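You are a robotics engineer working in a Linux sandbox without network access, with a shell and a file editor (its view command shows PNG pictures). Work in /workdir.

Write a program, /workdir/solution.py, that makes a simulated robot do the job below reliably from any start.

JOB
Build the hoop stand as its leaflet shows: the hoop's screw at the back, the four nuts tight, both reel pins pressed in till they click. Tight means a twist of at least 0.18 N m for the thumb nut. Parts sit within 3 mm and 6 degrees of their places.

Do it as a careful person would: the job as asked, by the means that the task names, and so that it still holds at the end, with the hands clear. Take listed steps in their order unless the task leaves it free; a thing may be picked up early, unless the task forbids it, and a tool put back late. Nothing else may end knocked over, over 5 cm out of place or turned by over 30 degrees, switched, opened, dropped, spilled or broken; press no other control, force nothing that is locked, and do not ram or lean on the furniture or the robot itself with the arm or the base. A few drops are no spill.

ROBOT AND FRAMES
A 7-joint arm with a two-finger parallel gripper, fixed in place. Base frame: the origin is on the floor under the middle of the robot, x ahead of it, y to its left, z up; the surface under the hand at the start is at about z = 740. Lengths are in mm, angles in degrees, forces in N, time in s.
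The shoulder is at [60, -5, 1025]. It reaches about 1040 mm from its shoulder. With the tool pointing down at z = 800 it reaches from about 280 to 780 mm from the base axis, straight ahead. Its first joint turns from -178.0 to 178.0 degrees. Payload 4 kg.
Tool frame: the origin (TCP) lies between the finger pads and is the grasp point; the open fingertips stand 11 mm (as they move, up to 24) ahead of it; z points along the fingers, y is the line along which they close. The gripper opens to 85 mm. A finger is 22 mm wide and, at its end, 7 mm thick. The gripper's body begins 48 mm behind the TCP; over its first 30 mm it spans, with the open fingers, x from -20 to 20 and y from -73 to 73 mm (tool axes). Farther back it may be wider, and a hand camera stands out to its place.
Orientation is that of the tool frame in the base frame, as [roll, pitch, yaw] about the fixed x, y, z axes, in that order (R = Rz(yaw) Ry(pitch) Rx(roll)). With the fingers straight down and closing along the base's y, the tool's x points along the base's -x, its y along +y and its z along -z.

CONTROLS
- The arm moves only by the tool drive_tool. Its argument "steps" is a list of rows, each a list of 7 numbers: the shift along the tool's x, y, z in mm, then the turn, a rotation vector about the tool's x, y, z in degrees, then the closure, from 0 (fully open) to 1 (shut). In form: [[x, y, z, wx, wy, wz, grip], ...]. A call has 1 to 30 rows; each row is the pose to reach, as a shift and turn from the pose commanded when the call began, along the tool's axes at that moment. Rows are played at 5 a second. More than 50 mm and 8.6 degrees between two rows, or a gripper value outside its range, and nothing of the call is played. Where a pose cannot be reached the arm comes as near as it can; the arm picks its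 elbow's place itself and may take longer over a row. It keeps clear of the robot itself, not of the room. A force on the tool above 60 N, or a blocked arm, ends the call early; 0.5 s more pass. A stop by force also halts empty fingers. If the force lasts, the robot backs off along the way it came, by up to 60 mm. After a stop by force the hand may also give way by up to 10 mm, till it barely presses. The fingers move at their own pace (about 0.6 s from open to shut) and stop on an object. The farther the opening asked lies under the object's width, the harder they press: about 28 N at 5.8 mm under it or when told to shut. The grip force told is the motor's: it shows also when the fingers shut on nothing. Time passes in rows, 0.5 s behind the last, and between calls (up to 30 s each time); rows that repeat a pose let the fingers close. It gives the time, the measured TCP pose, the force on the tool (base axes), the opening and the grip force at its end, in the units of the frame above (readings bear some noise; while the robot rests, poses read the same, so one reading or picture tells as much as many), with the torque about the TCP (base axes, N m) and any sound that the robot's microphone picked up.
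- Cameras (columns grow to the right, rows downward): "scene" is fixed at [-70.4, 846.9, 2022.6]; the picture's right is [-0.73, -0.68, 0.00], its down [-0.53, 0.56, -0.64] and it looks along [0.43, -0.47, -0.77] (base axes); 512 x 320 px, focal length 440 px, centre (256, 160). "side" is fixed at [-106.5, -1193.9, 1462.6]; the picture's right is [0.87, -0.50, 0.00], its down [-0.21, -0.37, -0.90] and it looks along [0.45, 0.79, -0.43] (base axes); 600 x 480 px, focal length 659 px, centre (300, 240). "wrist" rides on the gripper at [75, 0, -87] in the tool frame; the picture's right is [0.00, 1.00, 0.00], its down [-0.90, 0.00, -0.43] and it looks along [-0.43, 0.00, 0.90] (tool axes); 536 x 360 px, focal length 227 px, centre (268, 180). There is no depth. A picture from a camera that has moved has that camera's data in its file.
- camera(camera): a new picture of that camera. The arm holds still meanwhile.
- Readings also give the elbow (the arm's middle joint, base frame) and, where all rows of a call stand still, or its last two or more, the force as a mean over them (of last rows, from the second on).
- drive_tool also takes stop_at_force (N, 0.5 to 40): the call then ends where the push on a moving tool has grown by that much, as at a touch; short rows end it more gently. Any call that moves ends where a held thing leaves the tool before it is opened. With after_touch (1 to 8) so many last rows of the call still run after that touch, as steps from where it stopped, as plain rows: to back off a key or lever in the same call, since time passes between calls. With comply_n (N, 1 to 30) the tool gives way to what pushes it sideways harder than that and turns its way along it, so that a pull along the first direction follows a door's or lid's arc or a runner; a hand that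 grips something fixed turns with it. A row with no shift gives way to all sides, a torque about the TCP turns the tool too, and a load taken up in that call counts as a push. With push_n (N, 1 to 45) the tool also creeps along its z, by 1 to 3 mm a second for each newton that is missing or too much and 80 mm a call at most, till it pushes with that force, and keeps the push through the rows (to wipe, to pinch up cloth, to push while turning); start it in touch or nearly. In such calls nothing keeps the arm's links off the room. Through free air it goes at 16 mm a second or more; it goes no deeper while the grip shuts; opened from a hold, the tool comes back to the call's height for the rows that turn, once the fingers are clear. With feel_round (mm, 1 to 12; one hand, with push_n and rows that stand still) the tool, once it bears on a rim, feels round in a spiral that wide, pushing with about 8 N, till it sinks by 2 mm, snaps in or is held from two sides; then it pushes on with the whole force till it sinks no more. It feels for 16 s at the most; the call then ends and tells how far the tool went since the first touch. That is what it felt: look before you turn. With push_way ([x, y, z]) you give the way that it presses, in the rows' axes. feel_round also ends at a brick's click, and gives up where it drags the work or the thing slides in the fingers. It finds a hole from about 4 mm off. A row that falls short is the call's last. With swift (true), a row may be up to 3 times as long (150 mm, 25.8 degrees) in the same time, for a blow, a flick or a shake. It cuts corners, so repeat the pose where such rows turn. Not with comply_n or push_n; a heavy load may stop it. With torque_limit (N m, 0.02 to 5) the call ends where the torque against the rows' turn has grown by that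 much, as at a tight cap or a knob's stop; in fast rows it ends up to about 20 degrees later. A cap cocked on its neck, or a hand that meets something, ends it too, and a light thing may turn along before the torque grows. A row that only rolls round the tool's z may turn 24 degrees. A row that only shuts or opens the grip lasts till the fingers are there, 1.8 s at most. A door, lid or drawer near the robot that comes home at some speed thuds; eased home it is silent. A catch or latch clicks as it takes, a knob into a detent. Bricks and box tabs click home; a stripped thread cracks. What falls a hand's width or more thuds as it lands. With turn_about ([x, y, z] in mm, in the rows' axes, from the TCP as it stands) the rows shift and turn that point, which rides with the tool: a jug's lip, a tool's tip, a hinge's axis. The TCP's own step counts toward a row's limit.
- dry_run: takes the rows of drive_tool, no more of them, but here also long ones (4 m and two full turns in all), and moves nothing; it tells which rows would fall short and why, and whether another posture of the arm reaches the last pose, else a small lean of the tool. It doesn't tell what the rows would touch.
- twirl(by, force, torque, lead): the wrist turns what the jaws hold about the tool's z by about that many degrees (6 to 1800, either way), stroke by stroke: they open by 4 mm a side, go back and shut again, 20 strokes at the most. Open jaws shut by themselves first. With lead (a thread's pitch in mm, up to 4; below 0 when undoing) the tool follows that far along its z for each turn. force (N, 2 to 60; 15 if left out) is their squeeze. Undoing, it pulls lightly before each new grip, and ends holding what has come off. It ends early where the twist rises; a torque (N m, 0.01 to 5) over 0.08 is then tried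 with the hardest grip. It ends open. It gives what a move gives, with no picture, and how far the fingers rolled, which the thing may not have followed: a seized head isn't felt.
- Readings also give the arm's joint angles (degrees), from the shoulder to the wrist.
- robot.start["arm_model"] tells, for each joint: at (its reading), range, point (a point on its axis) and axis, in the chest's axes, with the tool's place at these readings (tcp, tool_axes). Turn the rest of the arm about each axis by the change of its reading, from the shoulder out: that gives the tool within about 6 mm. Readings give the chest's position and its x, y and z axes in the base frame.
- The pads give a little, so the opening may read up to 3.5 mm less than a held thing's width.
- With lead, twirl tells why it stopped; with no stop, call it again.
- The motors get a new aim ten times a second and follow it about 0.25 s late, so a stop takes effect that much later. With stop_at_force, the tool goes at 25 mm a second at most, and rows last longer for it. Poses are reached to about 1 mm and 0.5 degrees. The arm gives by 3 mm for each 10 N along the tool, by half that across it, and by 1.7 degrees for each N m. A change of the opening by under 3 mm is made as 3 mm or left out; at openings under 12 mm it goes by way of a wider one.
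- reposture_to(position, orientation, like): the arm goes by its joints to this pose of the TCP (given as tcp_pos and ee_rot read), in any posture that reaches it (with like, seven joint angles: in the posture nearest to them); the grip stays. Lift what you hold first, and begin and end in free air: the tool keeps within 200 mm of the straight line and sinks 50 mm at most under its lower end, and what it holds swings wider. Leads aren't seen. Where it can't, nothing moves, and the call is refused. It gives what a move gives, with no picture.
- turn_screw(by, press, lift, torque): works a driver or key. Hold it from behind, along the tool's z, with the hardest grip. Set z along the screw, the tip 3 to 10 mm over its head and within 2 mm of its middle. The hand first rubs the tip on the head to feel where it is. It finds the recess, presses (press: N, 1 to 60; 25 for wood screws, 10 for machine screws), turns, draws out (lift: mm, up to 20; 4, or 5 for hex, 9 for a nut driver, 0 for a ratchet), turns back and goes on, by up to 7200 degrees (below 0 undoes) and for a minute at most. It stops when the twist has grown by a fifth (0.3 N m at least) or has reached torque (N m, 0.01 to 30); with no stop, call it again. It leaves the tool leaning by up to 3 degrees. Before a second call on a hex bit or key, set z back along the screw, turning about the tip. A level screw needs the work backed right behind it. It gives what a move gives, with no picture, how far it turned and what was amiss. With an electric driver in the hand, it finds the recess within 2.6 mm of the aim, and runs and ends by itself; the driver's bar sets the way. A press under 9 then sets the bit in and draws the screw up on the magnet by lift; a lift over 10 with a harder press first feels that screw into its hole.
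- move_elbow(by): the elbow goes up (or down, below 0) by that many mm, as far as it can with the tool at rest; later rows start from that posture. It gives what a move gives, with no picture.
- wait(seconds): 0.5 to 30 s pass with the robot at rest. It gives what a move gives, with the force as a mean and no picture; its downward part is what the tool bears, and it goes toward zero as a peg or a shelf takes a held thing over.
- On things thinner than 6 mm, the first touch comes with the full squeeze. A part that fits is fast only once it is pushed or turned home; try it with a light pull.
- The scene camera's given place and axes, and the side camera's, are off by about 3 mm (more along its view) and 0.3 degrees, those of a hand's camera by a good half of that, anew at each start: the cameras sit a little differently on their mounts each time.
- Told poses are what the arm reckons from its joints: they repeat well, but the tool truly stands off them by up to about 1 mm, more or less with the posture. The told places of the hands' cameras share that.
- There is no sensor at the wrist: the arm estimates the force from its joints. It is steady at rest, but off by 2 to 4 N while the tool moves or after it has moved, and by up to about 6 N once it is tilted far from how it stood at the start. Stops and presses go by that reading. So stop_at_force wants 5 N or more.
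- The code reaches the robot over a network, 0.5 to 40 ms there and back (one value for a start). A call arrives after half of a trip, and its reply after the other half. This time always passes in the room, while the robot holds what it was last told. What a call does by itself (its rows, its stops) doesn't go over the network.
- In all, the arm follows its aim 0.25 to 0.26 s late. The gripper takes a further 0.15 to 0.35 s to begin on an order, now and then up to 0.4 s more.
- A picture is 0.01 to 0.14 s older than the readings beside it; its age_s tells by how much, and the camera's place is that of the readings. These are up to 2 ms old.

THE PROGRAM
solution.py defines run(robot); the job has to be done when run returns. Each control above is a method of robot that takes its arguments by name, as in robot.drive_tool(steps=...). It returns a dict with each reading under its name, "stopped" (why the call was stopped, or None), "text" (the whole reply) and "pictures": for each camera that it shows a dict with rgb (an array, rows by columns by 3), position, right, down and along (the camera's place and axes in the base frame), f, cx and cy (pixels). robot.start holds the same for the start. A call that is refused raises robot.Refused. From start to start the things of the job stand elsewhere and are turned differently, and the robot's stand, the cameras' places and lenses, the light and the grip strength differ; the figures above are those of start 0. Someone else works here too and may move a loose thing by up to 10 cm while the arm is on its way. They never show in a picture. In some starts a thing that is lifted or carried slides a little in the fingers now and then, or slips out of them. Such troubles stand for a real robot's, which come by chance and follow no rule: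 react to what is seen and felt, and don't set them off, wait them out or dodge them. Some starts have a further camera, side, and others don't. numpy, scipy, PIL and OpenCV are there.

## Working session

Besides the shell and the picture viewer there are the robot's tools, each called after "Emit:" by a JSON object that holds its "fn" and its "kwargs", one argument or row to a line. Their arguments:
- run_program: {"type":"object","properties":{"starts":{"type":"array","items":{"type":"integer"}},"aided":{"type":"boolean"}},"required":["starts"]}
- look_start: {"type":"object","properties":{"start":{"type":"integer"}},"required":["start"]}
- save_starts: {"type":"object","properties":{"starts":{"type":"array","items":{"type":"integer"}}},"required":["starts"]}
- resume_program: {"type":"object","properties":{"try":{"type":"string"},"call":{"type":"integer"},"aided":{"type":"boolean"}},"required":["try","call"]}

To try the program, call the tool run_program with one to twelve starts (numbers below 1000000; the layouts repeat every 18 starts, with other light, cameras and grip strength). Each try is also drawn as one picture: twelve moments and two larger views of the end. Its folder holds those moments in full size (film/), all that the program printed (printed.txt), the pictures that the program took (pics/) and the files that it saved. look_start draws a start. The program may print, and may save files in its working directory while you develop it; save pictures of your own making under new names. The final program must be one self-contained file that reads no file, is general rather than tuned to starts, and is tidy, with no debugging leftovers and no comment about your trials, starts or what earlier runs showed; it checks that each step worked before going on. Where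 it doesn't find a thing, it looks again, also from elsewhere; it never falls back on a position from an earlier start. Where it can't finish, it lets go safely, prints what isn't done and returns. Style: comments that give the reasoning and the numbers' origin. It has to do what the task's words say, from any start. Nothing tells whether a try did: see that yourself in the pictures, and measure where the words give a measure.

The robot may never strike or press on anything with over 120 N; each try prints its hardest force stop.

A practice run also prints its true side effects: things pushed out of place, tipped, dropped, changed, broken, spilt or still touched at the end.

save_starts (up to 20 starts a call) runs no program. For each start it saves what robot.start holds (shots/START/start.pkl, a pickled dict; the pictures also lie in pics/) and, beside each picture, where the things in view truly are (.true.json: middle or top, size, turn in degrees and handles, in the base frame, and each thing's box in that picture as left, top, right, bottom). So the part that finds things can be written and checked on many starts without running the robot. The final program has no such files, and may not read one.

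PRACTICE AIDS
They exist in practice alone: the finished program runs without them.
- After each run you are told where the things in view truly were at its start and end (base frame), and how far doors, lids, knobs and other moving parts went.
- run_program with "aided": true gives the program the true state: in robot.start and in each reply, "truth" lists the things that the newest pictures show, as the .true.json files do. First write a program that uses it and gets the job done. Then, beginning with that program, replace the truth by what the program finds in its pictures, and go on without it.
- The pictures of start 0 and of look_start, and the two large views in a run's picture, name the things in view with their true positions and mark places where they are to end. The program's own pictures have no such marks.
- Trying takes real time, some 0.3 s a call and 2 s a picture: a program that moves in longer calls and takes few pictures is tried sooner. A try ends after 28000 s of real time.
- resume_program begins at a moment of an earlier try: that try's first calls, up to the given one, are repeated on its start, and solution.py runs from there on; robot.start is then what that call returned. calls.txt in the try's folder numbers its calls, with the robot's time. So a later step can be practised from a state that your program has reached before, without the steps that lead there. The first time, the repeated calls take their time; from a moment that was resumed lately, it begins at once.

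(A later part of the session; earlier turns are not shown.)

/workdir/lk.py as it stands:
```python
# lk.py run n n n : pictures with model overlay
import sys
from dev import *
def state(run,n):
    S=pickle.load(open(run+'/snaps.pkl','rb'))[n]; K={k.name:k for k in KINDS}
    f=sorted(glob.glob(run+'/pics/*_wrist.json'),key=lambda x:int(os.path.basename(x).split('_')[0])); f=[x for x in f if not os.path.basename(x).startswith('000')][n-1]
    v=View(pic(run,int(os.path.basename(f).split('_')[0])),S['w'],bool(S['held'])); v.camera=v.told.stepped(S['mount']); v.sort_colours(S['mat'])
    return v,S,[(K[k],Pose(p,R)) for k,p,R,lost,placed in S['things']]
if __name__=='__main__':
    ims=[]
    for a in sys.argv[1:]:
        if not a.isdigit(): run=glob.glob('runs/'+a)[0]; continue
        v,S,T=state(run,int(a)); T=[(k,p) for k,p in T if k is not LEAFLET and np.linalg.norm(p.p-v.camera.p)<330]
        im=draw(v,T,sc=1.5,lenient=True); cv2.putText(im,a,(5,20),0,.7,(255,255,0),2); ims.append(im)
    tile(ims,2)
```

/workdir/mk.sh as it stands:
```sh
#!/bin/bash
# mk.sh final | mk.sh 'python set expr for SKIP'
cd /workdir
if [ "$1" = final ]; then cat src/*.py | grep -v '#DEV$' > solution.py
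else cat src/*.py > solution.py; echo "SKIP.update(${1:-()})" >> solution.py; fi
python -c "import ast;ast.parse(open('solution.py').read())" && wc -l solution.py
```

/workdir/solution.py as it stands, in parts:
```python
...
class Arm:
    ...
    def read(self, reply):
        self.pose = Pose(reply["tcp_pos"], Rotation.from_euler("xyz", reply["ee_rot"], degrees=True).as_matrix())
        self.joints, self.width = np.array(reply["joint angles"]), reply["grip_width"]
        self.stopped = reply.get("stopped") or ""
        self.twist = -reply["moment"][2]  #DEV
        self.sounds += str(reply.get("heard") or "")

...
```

```bash
cd /workdir; cp -r src old/src_033; ./mk.sh final; python -m pyflakes solution.py 2>&1 | head; python - <<'E'
import ast,re,collections
s=open('solution.py').read(); t=ast.parse(s)
names=collections.Counter(re.findall(r'[A-Za-z_][A-Za-z_0-9]*',s))
for n in ast.walk(t):
    if isinstance(n,(ast.FunctionDef,ast.ClassDef)) and names[n.name]<2: print('unused',n.name)
    if isinstance(n,ast.Attribute) and isinstance(n.ctx,ast.Store) and names[n.attr]<2: print('attr',n.attr)
    if isinstance(n,ast.Name) and isinstance(n.ctx,ast.Store) and names[n.id]<2: print('var',n.id)
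print(max(map(len,s.split('\n'))))
E
grep -nE 'note\(|DEV|pickle|open\(|SKIP|LOG|snapshot' solution.py | head; grep -niE 'trial|start [0-9]|earlier run|practice' solution.py | head; md5sum solution.py
```

```text
1789 solution.py
python3.13: No module named pyflakes
unused __call__
unused __matmul__
140
ed79668d355234449fc9d9faa15e65a2  solution.py
```

Emit:
{"fn": "run_program", "kwargs": {
  "starts": [257,258,259,260,261,262,263,264,265,266,267,268]
}}

```text
start 257: the program ran to its end; ended at 1475 s after 1143 calls; force stops 0; side effects: none; picture: runs/033_start257/film.png
truly, at the start (base frame, mm): hoop stand base middle [465.0, 250.0, 801.0], turned -90.0 degrees; seat ring middle [343.0, 524.0, 746.0], turned -102.0 degrees; embroidery hoop middle [526.0, 7.0, 748.0], turned 178.0 degrees; clamp ring middle [659.0, 572.0, 744.0], turned 82.0 degrees; stand pillar middle [533.0, 436.0, 767.0], turned 78.0 degrees; stand pillar middle [504.0, 489.0, 767.0], turned 96.0 degrees; stand pillar middle [481.0, 425.0, 767.0], turned 115.0 degrees; stand pillar middle [626.0, 398.0, 767.0], turned 97.0 degrees; purple floss reel middle [461.0, -149.0, 761.0], turned -114.0 degrees; green floss reel middle [656.0, -128.0, 761.0], turned -145.0 degrees; pincushion middle [294.0, -20.0, 760.0], turned 19.0 degrees; thumb nut middle [290.0, 360.0, 747.0], turned -163.0 degrees; thumb nut middle [307.0, 307.0, 747.0], turned 164.0 degrees; thumb nut middle [320.0, 216.0, 747.0], turned 84.0 degrees; thumb nut middle [319.0, 118.0, 747.0], turned -51.0 degrees; reel pin middle [392.0, 88.0, 747.0], turned 67.0 degrees
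truly, at the end (base frame, mm): hoop stand base middle [459.0, 254.0, 801.0], turned -90.0 degrees; seat ring middle [460.0, 294.0, 823.0], turned -90.0 degrees; embroidery hoop middle [466.0, 293.0, 834.0], turned -91.0 degrees; clamp ring middle [459.0, 293.0, 846.0], turned 90.0 degrees; stand pillar middle [400.0, 353.0, 789.0], turned 77.0 degrees; stand pillar middle [519.0, 353.0, 789.0], turned 76.0 degrees; stand pillar middle [519.0, 233.0, 789.0], turned 100.0 degrees; stand pillar middle [400.0, 233.0, 789.0], turned 98.0 degrees; purple floss reel middle [521.0, 153.0, 793.0], turned -84.0 degrees; green floss reel middle [468.0, 154.0, 793.0], turned -116.0 degrees; pincushion middle [403.0, 153.0, 771.0], turned -11.0 degrees; thumb nut middle [399.0, 234.0, 858.0], turned 59.0 degrees; thumb nut middle [519.0, 353.0, 858.0], turned 88.0 degrees; thumb nut middle [399.0, 354.0, 858.0], turned -65.0 degrees; thumb nut middle [519.0, 233.0, 858.0], turned -78.0 degrees; reel pin middle [467.0, 154.0, 787.0], turned -26.0 degrees
Trying again: the part slipped out of the fingers.
The hoop stand is built.

start 258: the program ran to its end; ended at 1956 s after 1401 calls; force stops 0; side effects: none; picture: runs/033_start258/film.png
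truly, at the start (base frame, mm): hoop stand base middle [565.0, -50.0, 801.0], turned -90.0 degrees; seat ring middle [472.0, 197.0, 746.0], turned -89.0 degrees; embroidery hoop middle [637.0, -294.0, 748.0], turned -20.0 degrees; clamp ring middle [643.0, 211.0, 744.0], turned 4.0 degrees; stand pillar middle [583.0, 330.0, 767.0], turned -85.0 degrees; stand pillar middle [465.0, 350.0, 767.0], turned 131.0 degrees; stand pillar middle [797.0, 352.0, 767.0], turned -39.0 degrees; stand pillar middle [573.0, 466.0, 767.0], turned 91.0 degrees; purple floss reel middle [513.0, -435.0, 761.0], turned 111.0 degrees; green floss reel middle [638.0, -445.0, 761.0], turned 27.0 degrees; pincushion middle [394.0, -334.0, 760.0], turned -17.0 degrees; thumb nut middle [433.0, 25.0, 747.0], turned 13.0 degrees; thumb nut middle [438.0, 77.0, 747.0], turned 171.0 degrees; thumb nut middle [375.0, -26.0, 747.0], turned -163.0 degrees; thumb nut middle [376.0, -120.0, 747.0], turned 44.0 degrees; reel pin middle [439.0, -219.0, 747.0], turned -151.0 degrees
truly, at the end (base frame, mm): hoop stand base middle [565.0, -48.0, 801.0], turned -91.0 degrees; seat ring middle [566.0, -8.0, 823.0], turned -90.0 degrees; embroidery hoop middle [573.0, -8.0, 834.0], turned -91.0 degrees; clamp ring middle [566.0, -8.0, 846.0], turned -1.0 degrees; stand pillar middle [507.0, 52.0, 789.0], turned -114.0 degrees; stand pillar middle [625.0, -68.0, 789.0], turned 85.0 degrees; stand pillar middle [506.0, -67.0, 789.0], turned -77.0 degrees; stand pillar middle [626.0, 51.0, 789.0], turned 45.0 degrees; purple floss reel middle [513.0, -435.0, 761.0], turned 111.0 degrees; green floss reel middle [638.0, -445.0, 761.0], turned 27.0 degrees; pincushion middle [394.0, -334.0, 760.0],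 turned -17.0 degrees; thumb nut middle [626.0, 51.0, 858.0], turned -144.0 degrees; thumb nut middle [505.0, -67.0, 858.0], turned 60.0 degrees; thumb nut middle [625.0, -69.0, 858.0], turned 176.0 degrees; thumb nut middle [506.0, 53.0, 858.0], turned -28.0 degrees; reel pin middle [626.0, -149.0, 787.0], turned -76.0 degrees
Trying again: the part slipped out of the fingers.
Trying again: the part slipped out of the fingers.
Trying again: no grip on the reel pin suits its place.
Trying again: no grip on the reel pin suits its place.
Trying again: no grip on the reel pin suits its place.
Trying again: no grip on the reel pin suits its place.
Trying again: no grip on the reel pin suits its place.
Trying again: no grip on the reel pin suits its place.
Trying again: no grip on the reel pin suits its place.
Stopped: the same step keeps failing.
Not done: reel pin, green reel, purple reel, pincushion.

start 259: the program ran to its end; ended at 1409 s after 1083 calls; force stops 0; side effects: none; picture: runs/033_start259/film.png
truly, at the start (base frame, mm): hoop stand base middle [565.0, 19.0, 801.0], turned -83.0 degrees; seat ring middle [451.0, 280.0, 746.0], turned -91.0 degrees; embroidery hoop middle [669.0, -242.0, 748.0], turned -178.0 degrees; clamp ring middle [655.0, 268.0, 744.0], turned -98.0 degrees; stand pillar middle [577.0, 458.0, 767.0], turned -22.0 degrees; stand pillar middle [654.0, 504.0, 767.0], turned -119.0 degrees; stand pillar middle [387.0, 406.0, 767.0], turned -130.0 degrees; stand pillar middle [718.0, 143.0, 767.0], turned 62.0 degrees; purple floss reel middle [441.0, -399.0, 761.0], turned 89.0 degrees; green floss reel middle [696.0, -352.0, 761.0], turned 17.0 degrees; pincushion middle [525.0, -371.0, 760.0], turned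 -101.0 degrees; thumb nut middle [401.0, 137.0, 747.0], turned 15.0 degrees; thumb nut middle [345.0, 15.0, 747.0], turned -149.0 degrees; thumb nut middle [413.0, -41.0, 747.0], turned 4.0 degrees; thumb nut middle [378.0, -168.0, 747.0], turned -119.0 degrees; reel pin middle [493.0, -174.0, 747.0], turned 133.0 degrees
truly, at the end (base frame, mm): hoop stand base middle [563.0, 18.0, 801.0], turned -83.0 degrees; seat ring middle [558.0, 58.0, 823.0], turned -83.0 degrees; embroidery hoop middle [564.0, 58.0, 834.0], turned -82.0 degrees; clamp ring middle [558.0, 58.0, 846.0], turned -82.0 degrees; stand pillar middle [610.0, 125.0, 789.0], turned -59.0 degrees; stand pillar middle [506.0, -9.0, 789.0], turned -157.0 degrees; stand pillar middle [624.0, 6.0, 789.0], turned -167.0 degrees; stand pillar middle [491.0, 110.0, 789.0], turned 54.0 degrees; purple floss reel middle [638.0, -73.0, 793.0], turned 126.0 degrees; green floss reel middle [584.0, -79.0, 793.0], turned 39.0 degrees; pincushion middle [520.0, -89.0, 771.0], turned -79.0 degrees; thumb nut middle [506.0, -9.0, 858.0], turned -131.0 degrees; thumb nut middle [625.0, 6.0, 858.0], turned -162.0 degrees; thumb nut middle [491.0, 110.0, 858.0], turned -44.0 degrees; thumb nut middle [610.0, 125.0, 858.0], turned -107.0 degrees; reel pin middle [583.0, -80.0, 787.0], turned -53.0 degrees
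The hoop stand is built.

start 260: the program ran to its end; ended at 1540 s after 1196 calls; force stops 0; side effects: none; picture: runs/033_start260/film.png
truly, at the start (base frame, mm): hoop stand base middle [557.0, 140.0, 801.0], turned -97.0 degrees; seat ring middle [441.0, 380.0, 746.0], turned -89.0 degrees; embroidery hoop middle [661.0, -160.0, 748.0], turned 87.0 degrees; clamp ring middle [619.0, 391.0, 744.0], turned -94.0 degrees; stand pillar middle [569.0, 510.0, 767.0], turned -67.0 degrees; stand pillar middle [416.0, 511.0, 767.0], turned 15.0 degrees; stand pillar middle [673.0, 502.0, 767.0], turned 178.0 degrees; stand pillar middle [702.0, 584.0, 767.0], turned -5.0 degrees; purple floss reel middle [473.0, -211.0, 761.0], turned -81.0 degrees; green floss reel middle [584.0, -363.0, 761.0], turned 66.0 degrees; pincushion middle [482.0, -278.0, 760.0], turned -45.0 degrees; thumb nut middle [405.0, 241.0, 747.0], turned -152.0 degrees; thumb nut middle [415.0, 162.0, 747.0], turned -83.0 degrees; thumb nut middle [370.0, 102.0, 747.0], turned -120.0 degrees; thumb nut middle [394.0, -37.0, 747.0], turned -155.0 degrees; reel pin middle [519.0, -46.0, 747.0], turned -119.0 degrees
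truly, at the end (base frame, mm): hoop stand base middle [555.0, 139.0, 801.0], turned -97.0 degrees; seat ring middle [560.0, 178.0, 823.0], turned -97.0 degrees; embroidery hoop middle [567.0, 178.0, 834.0], turned -97.0 degrees; clamp ring middle [561.0, 178.0, 846.0], turned -97.0 degrees; stand pillar middle [509.0, 245.0, 789.0], turned -88.0 degrees; stand pillar middle [612.0, 111.0, 789.0], turned -37.0 degrees; stand pillar middle [627.0, 230.0, 789.0], turned -178.0 degrees; stand pillar middle [494.0, 127.0, 789.0], turned -57.0 degrees; purple floss reel middle [605.0, 32.0, 793.0], turned -14.0 degrees; green floss reel middle [552.0, 39.0, 793.0], turned 104.0 degrees; pincushion middle [488.0, 46.0, 771.0], turned 9.0 degrees; thumb nut middle [493.0, 127.0, 858.0], turned 50.0 degrees; thumb nut middle [628.0, 231.0, 858.0], turned -149.0 degrees; thumb nut middle [612.0, 112.0, 858.0], turned -160.0 degrees; thumb nut middle [509.0, 246.0, 858.0], turned 125.0 degrees; reel pin middle [551.0, 39.0, 787.0], turned -134.0 degrees
The hoop stand is built.

start 261: the program ran to its end; ended at 1178 s after 758 calls; force stops 0; side effects: stand nut2 on the floor; picture: runs/033_start261/film.png
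truly, at the start (base frame, mm): hoop stand base middle [554.0, 112.0, 801.0], turned -89.0 degrees; seat ring middle [448.0, 368.0, 746.0], turned -167.0 degrees; embroidery hoop middle [635.0, -194.0, 748.0], turned 10.0 degrees; clamp ring middle [632.0, 341.0, 744.0], turned -92.0 degrees; stand pillar middle [558.0, 606.0, 767.0], turned -144.0 degrees; stand pillar middle [674.0, 454.0, 767.0], turned -66.0 degrees; stand pillar middle [383.0, 531.0, 767.0], turned -142.0 degrees; stand pillar middle [619.0, 496.0, 767.0], turned 59.0 degrees; purple floss reel middle [487.0, -408.0, 761.0], turned -119.0 degrees; green floss reel middle [675.0, -393.0, 761.0], turned 5.0 degrees; pincushion middle [392.0, -6.0, 760.0], turned 84.0 degrees; thumb nut middle [378.0, 190.0, 747.0], turned -139.0 degrees; thumb nut middle [364.0, 240.0, 747.0], turned -61.0 degrees; thumb nut middle [342.0, 128.0, 747.0], turned -145.0 degrees; thumb nut middle [390.0, 64.0, 747.0], turned -19.0 degrees; reel pin middle [397.0, -141.0, 747.0], turned 81.0 degrees
truly, at the end (base frame, mm): hoop stand base middle [551.0, 113.0, 801.0], turned -88.0 degrees; seat ring middle [550.0, 153.0, 823.0], turned -178.0 degrees; embroidery hoop middle [556.0, 153.0, 834.0], turned -86.0 degrees; clamp ring middle [550.0, 153.0, 846.0], turned -88.0 degrees; stand pillar middle [492.0, 91.0, 789.0], turned 172.0 degrees; stand pillar middle [608.0, 215.0, 789.0], turned -64.0 degrees; stand pillar middle [611.0, 95.0, 789.0], turned -174.0 degrees; stand pillar middle [488.0, 211.0, 789.0], turned 46.0 degrees; purple floss reel middle [487.0, -408.0, 761.0], turned -119.0 degrees; green floss reel middle [675.0, -393.0, 761.0], turned 5.0 degrees; pincushion middle [392.0, -6.0, 760.0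], turned 84.0 degrees; thumb nut middle [488.0, 211.0, 858.0], turned 72.0 degrees; thumb nut middle [608.0, 215.0, 859.0], turned 157.0 degrees; thumb nut middle [442.0, 63.0, 7.0], turned -119.0 degrees; thumb nut middle [612.0, 95.0, 859.0], turned -95.0 degrees; reel pin middle [397.0, -141.0, 747.0], turned 81.0 degrees
Trying again: the part slipped out of the fingers.
Stopped: a thumb nut is not to be found.
Not done: thumb nut, thumb nut, thumb nut, thumb nut, reel pin, reel pin, green reel, purple reel, pincushion.

start 262: the program ran to its end; ended at 1458 s after 1108 calls; force stops 0; side effects: none; picture: runs/033_start262/film.png
truly, at the start (base frame, mm): hoop stand base middle [540.0, 11.0, 801.0], turned -97.0 degrees; seat ring middle [377.0, 292.0, 746.0], turned -92.0 degrees; embroidery hoop middle [573.0, -275.0, 748.0], turned -25.0 degrees; clamp ring middle [585.0, 255.0, 744.0], turned -90.0 degrees; stand pillar middle [693.0, 289.0, 767.0], turned 78.0 degrees; stand pillar middle [512.0, 386.0, 767.0], turned -114.0 degrees; stand pillar middle [726.0, 383.0, 767.0], turned 135.0 degrees; stand pillar middle [453.0, 440.0, 767.0], turned 42.0 degrees; purple floss reel middle [474.0, -450.0, 761.0], turned -78.0 degrees; green floss reel middle [688.0, -426.0, 761.0], turned 49.0 degrees; pincushion middle [429.0, -298.0, 760.0], turned 28.0 degrees; thumb nut middle [357.0, 179.0, 747.0], turned 25.0 degrees; thumb nut middle [369.0, 99.0, 747.0], turned 6.0 degrees; thumb nut middle [330.0, -62.0, 747.0], turned 39.0 degrees; thumb nut middle [325.0, 17.0, 747.0], turned -6.0 degrees; reel pin middle [314.0, -118.0, 747.0], turned -134.0 degrees
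truly, at the end (base frame, mm): hoop stand base middle [540.0, 11.0, 801.0], turned -97.0 degrees; seat ring middle [546.0, 50.0, 823.0], turned -97.0 degrees; embroidery hoop middle [552.0, 50.0, 834.0], turned -97.0 degrees; clamp ring middle [546.0, 51.0, 846.0], turned -97.0 degrees; stand pillar middle [613.0, 103.0, 789.0], turned 55.0 degrees; stand pillar middle [494.0, 118.0, 789.0], turned -155.0 degrees; stand pillar middle [479.0, -1.0, 789.0], turned 98.0 degrees; stand pillar middle [598.0, -16.0, 789.0], turned -21.0 degrees; purple floss reel middle [590.0, -96.0, 793.0], turned -40.0 degrees; green floss reel middle [536.0, -88.0, 793.0], turned 72.0 degrees; pincushion middle [473.0, -81.0, 771.0], turned 41.0 degrees; thumb nut middle [478.0, -1.0, 858.0], turned -104.0 degrees; thumb nut middle [612.0, 103.0, 858.0], turned -53.0 degrees; thumb nut middle [493.0, 118.0, 858.0], turned -20.0 degrees; thumb nut middle [597.0, -16.0, 858.0], turned -33.0 degrees; reel pin middle [589.0, -96.0, 787.0], turned -25.0 degrees
Trying again: the part slipped out of the fingers.
The hoop stand is built.

start 263: the program ran to its end; ended at 1554 s after 1177 calls; force stops 0; side effects: none; picture: runs/033_start263/film.png
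truly, at the start (base frame, mm): hoop stand base middle [435.0, 364.0, 801.0], turned -45.0 degrees; seat ring middle [161.0, 448.0, 746.0], turned 56.0 degrees; embroidery hoop middle [704.0, 249.0, 748.0], turned 36.0 degrees; clamp ring middle [323.0, 774.0, 744.0], turned 137.0 degrees; stand pillar middle [97.0, 604.0, 767.0], turned 153.0 degrees; stand pillar middle [292.0, 563.0, 767.0], turned 29.0 degrees; stand pillar middle [32.0, 582.0, 767.0], turned -111.0 degrees; stand pillar middle [172.0, 613.0, 767.0], turned -97.0 degrees; purple floss reel middle [734.0, 31.0, 761.0], turned -74.0 degrees; green floss reel middle [651.0, 68.0, 761.0], turned 55.0 degrees; pincushion middle [617.0, -14.0, 760.0], turned -56.0 degrees; thumb nut middle [287.0, 306.0, 747.0], turned -63.0 degrees; thumb nut middle [371.0, 219.0, 747.0], turned 152.0 degrees; thumb nut middle [314.0, 254.0, 747.0], turned -58.0 degrees; thumb nut middle [430.0, 127.0, 747.0], turned 12.0 degrees; reel pin middle [492.0, 167.0, 747.0], turned -170.0 degrees
truly, at the end (base frame, mm): hoop stand base middle [432.0, 366.0, 801.0], turned -46.0 degrees; seat ring middle [406.0, 395.0, 823.0], turned 44.0 degrees; embroidery hoop middle [409.0, 400.0, 834.0], turned -46.0 degrees; clamp ring middle [405.0, 395.0, 846.0], turned 134.0 degrees; stand pillar middle [320.0, 398.0, 789.0], turned 135.0 degrees; stand pillar middle [406.0, 480.0, 789.0], turned 14.0 degrees; stand pillar middle [489.0, 394.0, 789.0], turned -156.0 degrees; stand pillar middle [403.0, 311.0, 789.0], turned -127.0 degrees; purple floss reel middle [548.0, 337.0, 793.0], turned -46.0 degrees; green floss reel middle [507.0, 300.0, 793.0], turned 83.0 degrees; pincushion middle [461.0, 256.0, 771.0], turned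 -43.0 degrees; thumb nut middle [407.0, 480.0, 858.0], turned -135.0 degrees; thumb nut middle [320.0, 397.0, 858.0], turned 177.0 degrees; thumb nut middle [490.0, 393.0, 858.0], turned -137.0 degrees; thumb nut middle [403.0, 311.0, 858.0], turned -69.0 degrees; reel pin middle [547.0, 337.0, 787.0], turned -31.0 degrees
Trying again: the part slipped out of the fingers.
Trying again: the part slipped out of the fingers.
The hoop stand is built.

start 264: the program ran to its end; ended at 1418 s after 1136 calls; force stops 0; side effects: none; picture: runs/033_start264/film.png
truly, at the start (base frame, mm): hoop stand base middle [565.0, 150.0, 801.0], turned -90.0 degrees; seat ring middle [445.0, 395.0, 746.0], turned -85.0 degrees; embroidery hoop middle [642.0, -95.0, 748.0], turned 130.0 degrees; clamp ring middle [644.0, 411.0, 744.0], turned -22.0 degrees; stand pillar middle [499.0, 607.0, 767.0], turned 150.0 degrees; stand pillar middle [611.0, 650.0, 767.0], turned -138.0 degrees; stand pillar middle [501.0, 547.0, 767.0], turned 176.0 degrees; stand pillar middle [847.0, 560.0, 767.0], turned 18.0 degrees; purple floss reel middle [610.0, -229.0, 761.0], turned -80.0 degrees; green floss reel middle [684.0, -260.0, 761.0], turned 81.0 degrees; pincushion middle [505.0, -300.0, 760.0], turned -81.0 degrees; thumb nut middle [420.0, 150.0, 747.0], turned -139.0 degrees; thumb nut middle [368.0, 116.0, 747.0], turned -20.0 degrees; thumb nut middle [423.0, 39.0, 747.0], turned -92.0 degrees; thumb nut middle [346.0, -88.0, 747.0], turned -9.0 degrees; reel pin middle [497.0, -53.0, 785.0], turned -91.0 degrees
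truly, at the end (base frame, mm): hoop stand base middle [566.0, 150.0, 801.0], turned -91.0 degrees; seat ring middle [567.0, 190.0, 823.0], turned -91.0 degrees; embroidery hoop middle [573.0, 190.0, 834.0], turned -91.0 degrees; clamp ring middle [567.0, 190.0, 846.0], turned -1.0 degrees; stand pillar middle [508.0, 251.0, 789.0], turned 119.0 degrees; stand pillar middle [627.0, 249.0, 789.0], turned -152.0 degrees; stand pillar middle [626.0, 129.0, 789.0], turned 146.0 degrees; stand pillar middle [506.0, 132.0, 789.0], turned 1.0 degrees; purple floss reel middle [626.0, 50.0, 793.0], turned -51.0 degrees; green floss reel middle [574.0, 50.0, 793.0], turned 110.0 degrees; pincushion middle [508.0, 51.0, 771.0], turned -18.0 degrees; thumb nut middle [506.0, 131.0, 858.0], turned 53.0 degrees; thumb nut middle [508.0, 251.0, 858.0], turned -97.0 degrees; thumb nut middle [628.0, 249.0, 858.0], turned -87.0 degrees; thumb nut middle [626.0, 129.0, 858.0], turned 8.0 degrees; reel pin middle [573.0, 50.0, 787.0], turned -90.0 degrees
The hoop stand is built.

start 265: the program ran to its end; ended at 1421 s after 1088 calls; force stops 0; side effects: none; picture: runs/033_start265/film.png
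truly, at the start (base frame, mm): hoop stand base middle [582.0, 73.0, 801.0], turned -172.0 degrees; seat ring middle [453.0, 372.0, 746.0], turned -86.0 degrees; embroidery hoop middle [622.0, -167.0, 748.0], turned 6.0 degrees; clamp ring middle [645.0, 365.0, 744.0], turned -70.0 degrees; stand pillar middle [544.0, 498.0, 767.0], turned 61.0 degrees; stand pillar middle [421.0, 240.0, 767.0], turned -176.0 degrees; stand pillar middle [392.0, 507.0, 767.0], turned -88.0 degrees; stand pillar middle [777.0, 415.0, 767.0], turned 115.0 degrees; purple floss reel middle [439.0, -335.0, 761.0], turned -172.0 degrees; green floss reel middle [673.0, -393.0, 761.0], turned -139.0 degrees; pincushion middle [449.0, -218.0, 760.0], turned -93.0 degrees; thumb nut middle [477.0, 223.0, 747.0], turned -170.0 degrees; thumb nut middle [370.0, 154.0, 747.0], turned -90.0 degrees; thumb nut middle [386.0, 62.0, 747.0], turned 148.0 degrees; thumb nut middle [385.0, -19.0, 747.0], turned -84.0 degrees; reel pin middle [494.0, -71.0, 747.0], turned -121.0 degrees
truly, at the end (base frame, mm): hoop stand base middle [583.0, 71.0, 801.0], turned -173.0 degrees; seat ring middle [622.0, 75.0, 823.0], turned -83.0 degrees; embroidery hoop middle [623.0, 70.0, 834.0], turned -173.0 degrees; clamp ring middle [622.0, 75.0, 846.0], turned -83.0 degrees; stand pillar middle [690.0, 23.0, 789.0], turned 23.0 degrees; stand pillar middle [570.0, 9.0, 789.0], turned 162.0 degrees; stand pillar middle [674.0, 142.0, 789.0], turned -140.0 degrees; stand pillar middle [555.0, 128.0, 789.0], turned 91.0 degrees; purple floss reel middle [492.0, -3.0, 793.0], turned 150.0 degrees; green floss reel middle [484.0, 50.0, 793.0], turned -100.0 degrees; pincushion middle [477.0, 115.0, 771.0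], turned 34.0 degrees; thumb nut middle [555.0, 128.0, 858.0], turned 48.0 degrees; thumb nut middle [689.0, 24.0, 858.0], turned -113.0 degrees; thumb nut middle [674.0, 143.0, 858.0], turned 131.0 degrees; thumb nut middle [570.0, 9.0, 858.0], turned 165.0 degrees; reel pin middle [484.0, 51.0, 787.0], turned 81.0 degrees
Trying again: the jaws did not shut on the purple reel.
The hoop stand is built.

start 266: the program ran to its end; ended at 1449 s after 1131 calls; force stops 0; side effects: none; picture: runs/033_start266/film.png
truly, at the start (base frame, mm): hoop stand base middle [500.0, 316.0, 801.0], turned -39.0 degrees; seat ring middle [268.0, 473.0, 746.0], turned -21.0 degrees; embroidery hoop middle [738.0, 174.0, 748.0], turned 30.0 degrees; clamp ring middle [364.0, 774.0, 744.0], turned 145.0 degrees; stand pillar middle [88.0, 579.0, 767.0], turned 39.0 degrees; stand pillar middle [336.0, 598.0, 767.0], turned 153.0 degrees; stand pillar middle [442.0, 514.0, 767.0], turned 53.0 degrees; stand pillar middle [141.0, 544.0, 767.0], turned 132.0 degrees; purple floss reel middle [741.0, -71.0, 761.0], turned -52.0 degrees; green floss reel middle [844.0, 87.0, 761.0], turned 111.0 degrees; pincushion middle [582.0, -21.0, 760.0], turned 63.0 degrees; thumb nut middle [305.0, 302.0, 747.0], turned -172.0 degrees; thumb nut middle [353.0, 249.0, 747.0], turned 146.0 degrees; thumb nut middle [374.0, 200.0, 747.0], turned -101.0 degrees; thumb nut middle [475.0, 61.0, 747.0], turned 151.0 degrees; reel pin middle [527.0, 84.0, 747.0], turned -170.0 degrees
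truly, at the end (base frame, mm): hoop stand base middle [498.0, 315.0, 801.0], turned -39.0 degrees; seat ring middle [468.0, 341.0, 823.0], turned -39.0 degrees; embroidery hoop middle [472.0, 346.0, 834.0], turned -39.0 degrees; clamp ring middle [468.0, 341.0, 846.0], turned 141.0 degrees; stand pillar middle [383.0, 332.0, 789.0], turned 1.0 degrees; stand pillar middle [476.0, 257.0, 789.0], turned 129.0 degrees; stand pillar middle [458.0, 425.0, 789.0], turned 42.0 degrees; stand pillar middle [551.0, 349.0, 789.0], turned 93.0 degrees; purple floss reel middle [615.0, 301.0, 793.0], turned -15.0 degrees; green floss reel middle [581.0, 259.0, 793.0], turned 161.0 degrees; pincushion middle [541.0, 209.0, 771.0], turned 84.0 degrees; thumb nut middle [459.0, 425.0, 858.0], turned 150.0 degrees; thumb nut middle [383.0, 332.0, 858.0], turned 141.0 degrees; thumb nut middle [552.0, 349.0, 858.0], turned -80.0 degrees; thumb nut middle [476.0, 256.0, 858.0], turned 52.0 degrees; reel pin middle [615.0, 300.0, 787.0], turned -69.0 degrees
Trying again: the jaws did not shut on the clamp ring.
The hoop stand is built.

start 267: the program ran to its end; ended at 1884 s after 1619 calls; force stops 0; side effects: none; picture: runs/033_start267/film.png
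truly, at the start (base frame, mm): hoop stand base middle [604.0, 165.0, 801.0], turned -82.0 degrees; seat ring middle [459.0, 443.0, 746.0], turned -4.0 degrees; embroidery hoop middle [689.0, -121.0, 748.0], turned -5.0 degrees; clamp ring middle [659.0, 420.0, 744.0], turned -93.0 degrees; stand pillar middle [653.0, 622.0, 767.0], turned -7.0 degrees; stand pillar middle [448.0, 568.0, 767.0], turned -98.0 degrees; stand pillar middle [558.0, 602.0, 767.0], turned 159.0 degrees; stand pillar middle [384.0, 567.0, 767.0], turned 68.0 degrees; purple floss reel middle [555.0, -230.0, 761.0], turned 6.0 degrees; green floss reel middle [708.0, -289.0, 761.0], turned -24.0 degrees; pincushion middle [391.0, -74.0, 760.0], turned 6.0 degrees; thumb nut middle [381.0, 297.0, 747.0], turned -18.0 degrees; thumb nut middle [374.0, 167.0, 747.0], turned -34.0 degrees; thumb nut middle [433.0, 182.0, 747.0], turned 29.0 degrees; thumb nut middle [390.0, 7.0, 747.0], turned -86.0 degrees; reel pin middle [492.0, -30.0, 747.0], turned 116.0 degrees
truly, at the end (base frame, mm): hoop stand base middle [601.0, 165.0, 801.0], turned -82.0 degrees; seat ring middle [595.0, 205.0, 823.0], turned -82.0 degrees; embroidery hoop middle [602.0, 206.0, 834.0], turned -81.0 degrees; clamp ring middle [595.0, 204.0, 846.0], turned -82.0 degrees; stand pillar middle [544.0, 137.0, 789.0], turned -43.0 degrees; stand pillar middle [527.0, 255.0, 789.0], turned -137.0 degrees; stand pillar middle [645.0, 272.0, 789.0], turned 131.0 degrees; stand pillar middle [662.0, 154.0, 789.0], turned 17.0 degrees; purple floss reel middle [676.0, 76.0, 793.0], turned 45.0 degrees; green floss reel middle [623.0, 68.0, 793.0], turned 15.0 degrees; pincushion middle [559.0, 58.0, 771.0], turned 0.0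 degrees; thumb nut middle [544.0, 137.0, 858.0], turned -163.0 degrees; thumb nut middle [527.0, 255.0, 858.0], turned -135.0 degrees; thumb nut middle [645.0, 273.0, 858.0], turned -46.0 degrees; thumb nut middle [663.0, 154.0, 858.0], turned -103.0 degrees; reel pin middle [623.0, 67.0, 787.0], turned -52.0 degrees
Trying again: the pillar would not go in.
Trying again: the pillar would not go in.
Trying again: the part slipped out of the fingers.
The hoop stand is built.

start 268: the program ran to its end; ended at 1495 s after 1119 calls; force stops 0; side effects: none; picture: runs/033_start268/film.png
truly, at the start (base frame, mm): hoop stand base middle [594.0, -35.0, 801.0], turned -89.0 degrees; seat ring middle [465.0, 237.0, 746.0], turned -82.0 degrees; embroidery hoop middle [702.0, -314.0, 748.0], turned -19.0 degrees; clamp ring middle [673.0, 237.0, 744.0], turned 179.0 degrees; stand pillar middle [588.0, 405.0, 767.0], turned 30.0 degrees; stand pillar middle [414.0, 357.0, 767.0], turned -172.0 degrees; stand pillar middle [489.0, 394.0, 767.0], turned 146.0 degrees; stand pillar middle [684.0, 364.0, 767.0], turned 101.0 degrees; purple floss reel middle [560.0, -432.0, 761.0], turned 22.0 degrees; green floss reel middle [661.0, -484.0, 761.0], turned 174.0 degrees; pincushion middle [419.0, -376.0, 760.0], turned -14.0 degrees; thumb nut middle [406.0, 88.0, 747.0], turned -131.0 degrees; thumb nut middle [422.0, -113.0, 747.0], turned -43.0 degrees; thumb nut middle [422.0, -33.0, 747.0], turned 131.0 degrees; thumb nut middle [385.0, -246.0, 747.0], turned 91.0 degrees; reel pin middle [456.0, -209.0, 747.0], turned 132.0 degrees
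truly, at the end (base frame, mm): hoop stand base middle [594.0, -33.0, 801.0], turned -90.0 degrees; seat ring middle [594.0, 6.0, 823.0], turned -90.0 degrees; embroidery hoop middle [601.0, 7.0, 834.0], turned -90.0 degrees; clamp ring middle [594.0, 7.0, 846.0], turned -180.0 degrees; stand pillar middle [654.0, 67.0, 789.0], turned 1.0 degrees; stand pillar middle [655.0, -53.0, 789.0], turned 140.0 degrees; stand pillar middle [534.0, 67.0, 789.0], turned 102.0 degrees; stand pillar middle [535.0, -54.0, 789.0], turned 60.0 degrees; purple floss reel middle [657.0, -133.0, 793.0], turned 52.0 degrees; green floss reel middle [603.0, -133.0, 793.0], turned -140.0 degrees; pincushion middle [539.0, -134.0, 771.0], turned 1.0 degrees; thumb nut middle [654.0, -53.0, 858.0], turned 166.0 degrees; thumb nut middle [654.0, 67.0, 858.0], turned -16.0 degrees; thumb nut middle [534.0, 66.0, 858.0], turned 91.0 degrees; thumb nut middle [534.0, -54.0, 858.0], turned -10.0 degrees; reel pin middle [656.0, -133.0, 787.0], turned -75.0 degrees
Trying again: the part slipped out of the fingers.
The hoop stand is built.
```

```bash
cd /workdir; ls runs/033_start258 | head; ls runs/033_start258/pics | wc -l; head -c 1500 runs/033_start258/calls.txt; echo; tail -n 5 runs/033_start258/calls.txt | cut -c1-300
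```

```text
calls.txt
film
film.png
pics
printed.txt
solution.py
216
1 1.4 s drive_tool
2 2.1 s drive_tool
3 9.7 s reposture_to
4 12.9 s drive_tool
5 14.0 s wait
6 14.0 s camera
7 15.9 s drive_tool
8 16.9 s wait
9 16.9 s camera
10 19.6 s drive_tool
11 20.6 s wait
12 20.6 s camera
13 22.5 s drive_tool
14 23.5 s wait
15 23.5 s camera
16 24.4 s move_elbow
17 26.5 s drive_tool
18 27.5 s wait
19 27.5 s camera
20 28.7 s move_elbow
21 32.0 s drive_tool
22 33.0 s wait
23 33.0 s camera
24 35.6 s drive_tool
25 36.6 s wait
26 36.6 s camera
27 39.9 s drive_tool
28 40.9 s wait
29 40.9 s camera
30 49.4 s drive_tool
31 50.4 s wait
32 50.4 s camera
33 55.0 s drive_tool
34 56.0 s wait
35 56.0 s camera
36 59.0 s drive_tool
37 60.0 s wait
38 60.0 s camera
39 64.5 s drive_tool
40 66.0 s drive_tool
41 67.0 s wait
42 67.1 s camera
43 83.0 s drive_tool
44 84.5 s move_elbow
45 89.8 s drive_tool
46 90.9 s drive_tool
47 91.9 s wait
48 92.0 s camera
49 92.9 s drive_tool
50 95.8 s drive_tool
51 98.2 s drive_tool
52 99.8 s drive_tool
53 102.7 s drive_tool
54 103.7 s wait
55 103.7 s camera
56 104.5 s drive_tool
57 109.0 s drive_tool
58 111.3 s drive_tool
59 112.5 s drive_tool
60 113.4 s drive_tool
61 114.4 s wait
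62 114.4 s camera
63 115.7 s drive_tool
64 116.5 s drive_tool
65 119.2 s drive_tool
66 120.0 s drive_tool
67 121.0 s wait
68 121.0 s camera
69 122.0 s drive_tool
70 124.9 s drive_tool
71 126.5 s drive_tool
72 127.7 s drive_tool
73 130.0 s drive_tool
74 131.0 s wait
75 131.0 s camera
76 131.9 s drive_tool
77 132.6 s drive_tool
78 133.3 s drive_tool
79 134.1 s drive
1397 1948.0 s drive_tool
1398 1950.7 s drive_tool
1399 1951.8 s drive_tool
1400 1952.7 s drive_tool
1401 1956.2 s drive_tool
```

View /workdir/runs/033_start258/film.png

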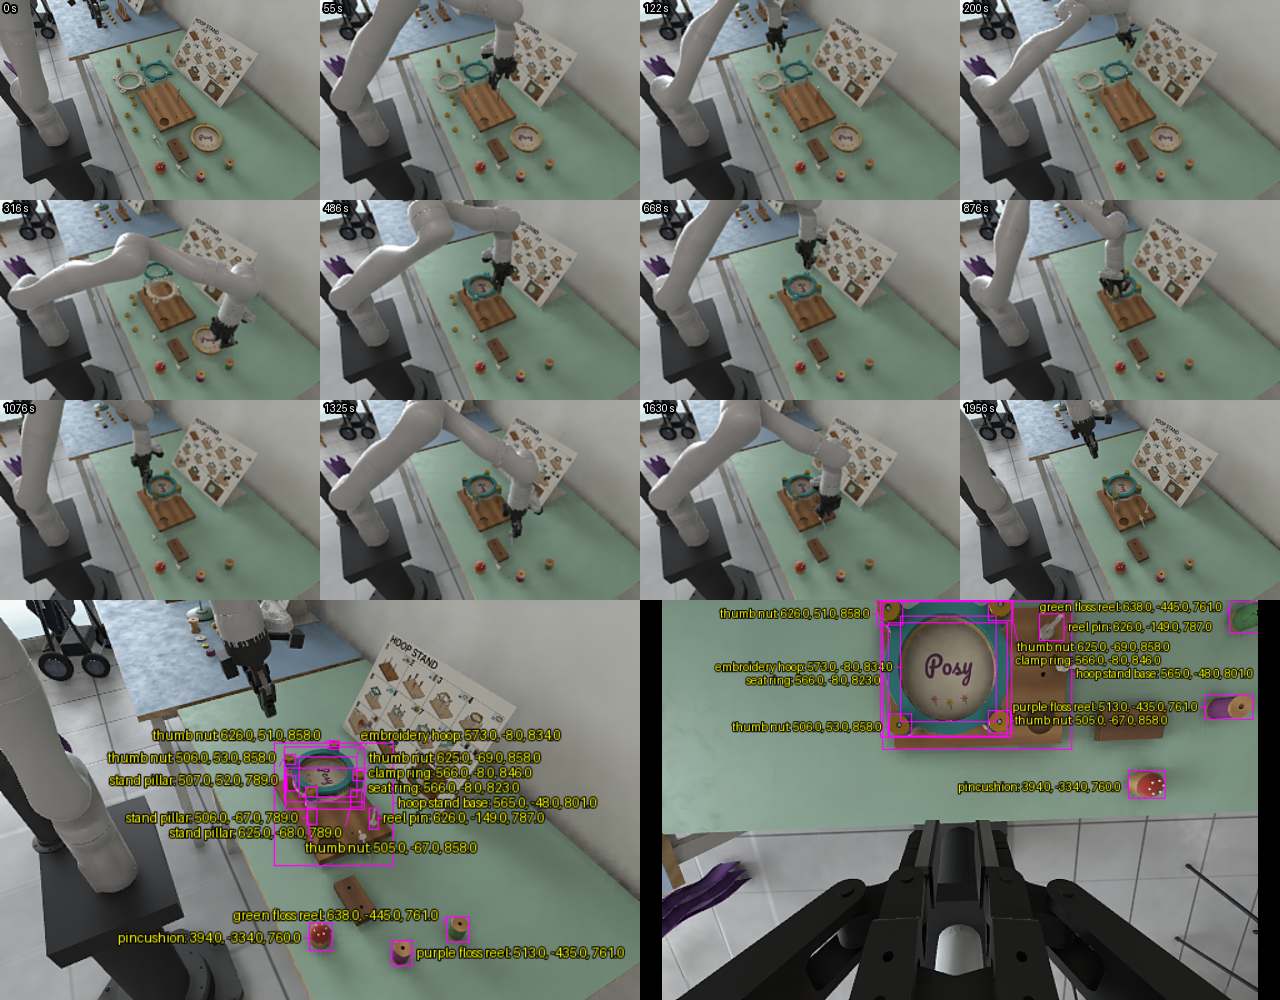

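```bash
cd /workdir; ls runs/033_start258/pics | tail -n 8; ls runs/033_start258/pics | head -n 8; cat mont.py; cat fp.py
```

```text
792_wrist.json
792_wrist.png
894_wrist.json
894_wrist.png
975_wrist.json
975_wrist.png
997_wrist.json
997_wrist.png
000_scene.json
000_scene.png
000_side.json
000_side.png
000_wrist.json
000_wrist.png
007_wrist.json
007_wrist.png
import cv2,numpy as np,sys
# mont.py dir cols scale names...
d,c,sc=sys.argv[1],int(sys.argv[2]),float(sys.argv[3])
ims=[]
for n in sys.argv[4:]:
    im=cv2.imread(f'{d}/{n}.png'); im=cv2.resize(im,None,fx=sc,fy=sc,interpolation=cv2.INTER_CUBIC); cv2.putText(im,n,(5,20),0,.6,(0,0,255),2); ims.append(im)
H=max(i.shape[0] for i in ims);W=max(i.shape[1] for i in ims)
ims=[cv2.copyMakeBorder(i,0,H-i.shape[0],0,W-i.shape[1],0) for i in ims]
while len(ims)%c: ims.append(ims[0]*0)
cv2.imwrite('/workdir/v/a.png',np.vstack([np.hstack(ims[i:i+c]) for i in range(0,len(ims),c)]))
from lk import *
def world(run,n):
    S=pickle.load(open(run+'/snaps.pkl','rb')); S=S[max(k for k in S if k<=n)]; K={k.name:k for k in KINDS}
    W=World([wv(run,i,85) for i in range(1,9)]); W.mount=S['mount']; W.mat=S['mat']
    for k,p,R,lost,placed in S['things']:
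        t=Thing(K[k],Pose(p,R)); t.lost=lost; t.place=Pose([0,0,0]) if placed else None; W.things.append(t)
    return W
def wv(run,n,w=85):
    f=sorted(glob.glob(run+'/pics/*_wrist.json'),key=lambda x:int(os.path.basename(x).split('_')[0])); f=[x for x in f if not os.path.basename(x).startswith('000')][n-1]
    return View(pic(run,int(os.path.basename(f).split('_')[0])),w,False)
if __name__=='__main__':
    run='runs/030_start254'; W=world(run,25); V=[W.adopt(wv(run,n)) for n in (26,27,28,29)]
    ch=Chart(V,W.corner,W.size)
    for t in W.things:
        if not t.lost: ch.explain(t)
    t0=time.time(); W.search(V,fallen=PILLAR); print(time.time()-t0)
    th=[t for t in W.all(PILLAR) if t.place is None][0]; print(th.middle)
    ims=[]
    for v,u in zip(V,ch.unexplained):
        im=draw(v,[(PILLAR,th.pose)],sc=1.5,lenient=True); m=cv2.resize(u*v.colour('wood'),None,fx=1.5,fy=1.5,interpolation=cv2.INTER_NEAREST)>0; im[m]=im[m]*[.6,.6,1]+[0,0,90]; ims.append(im)
    tile(ims,2)
    import mock
    r=mock.Mock(2); r.start=pickle.load(open('shots/2/start.pkl','rb')); P=Planner(Arm(r),W); g=P.grip(th,seats()[3]); print(g and (g.pose.p,g.tilt,g.width,g.opening,g.crowding,g.slant))
```

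```bash
cd /workdir; ls runs/033_start258/pics | grep png | sed 's/_wrist.png//' | sort -n | tail -n 45 | tr '\n' ' '; N=$(ls runs/033_start258/pics | grep wrist.png | sed 's/.png//' | sort -n | tail -n 32 | head -n 12); python mont.py runs/033_start258/pics 3 0.9 $N
```

```text
556 563 567 611 714 792 894 975 997 1033 1059 1067 1083 1092 1100 1104 1112 1123 1138 1142 1146 1150 1155 1169 1185 1200 1205 1210 1225 1239 1253 1269 1283 1298 1312 1327 1342 1356 1370 1385 1399 1413 1427 1443 1457 
```

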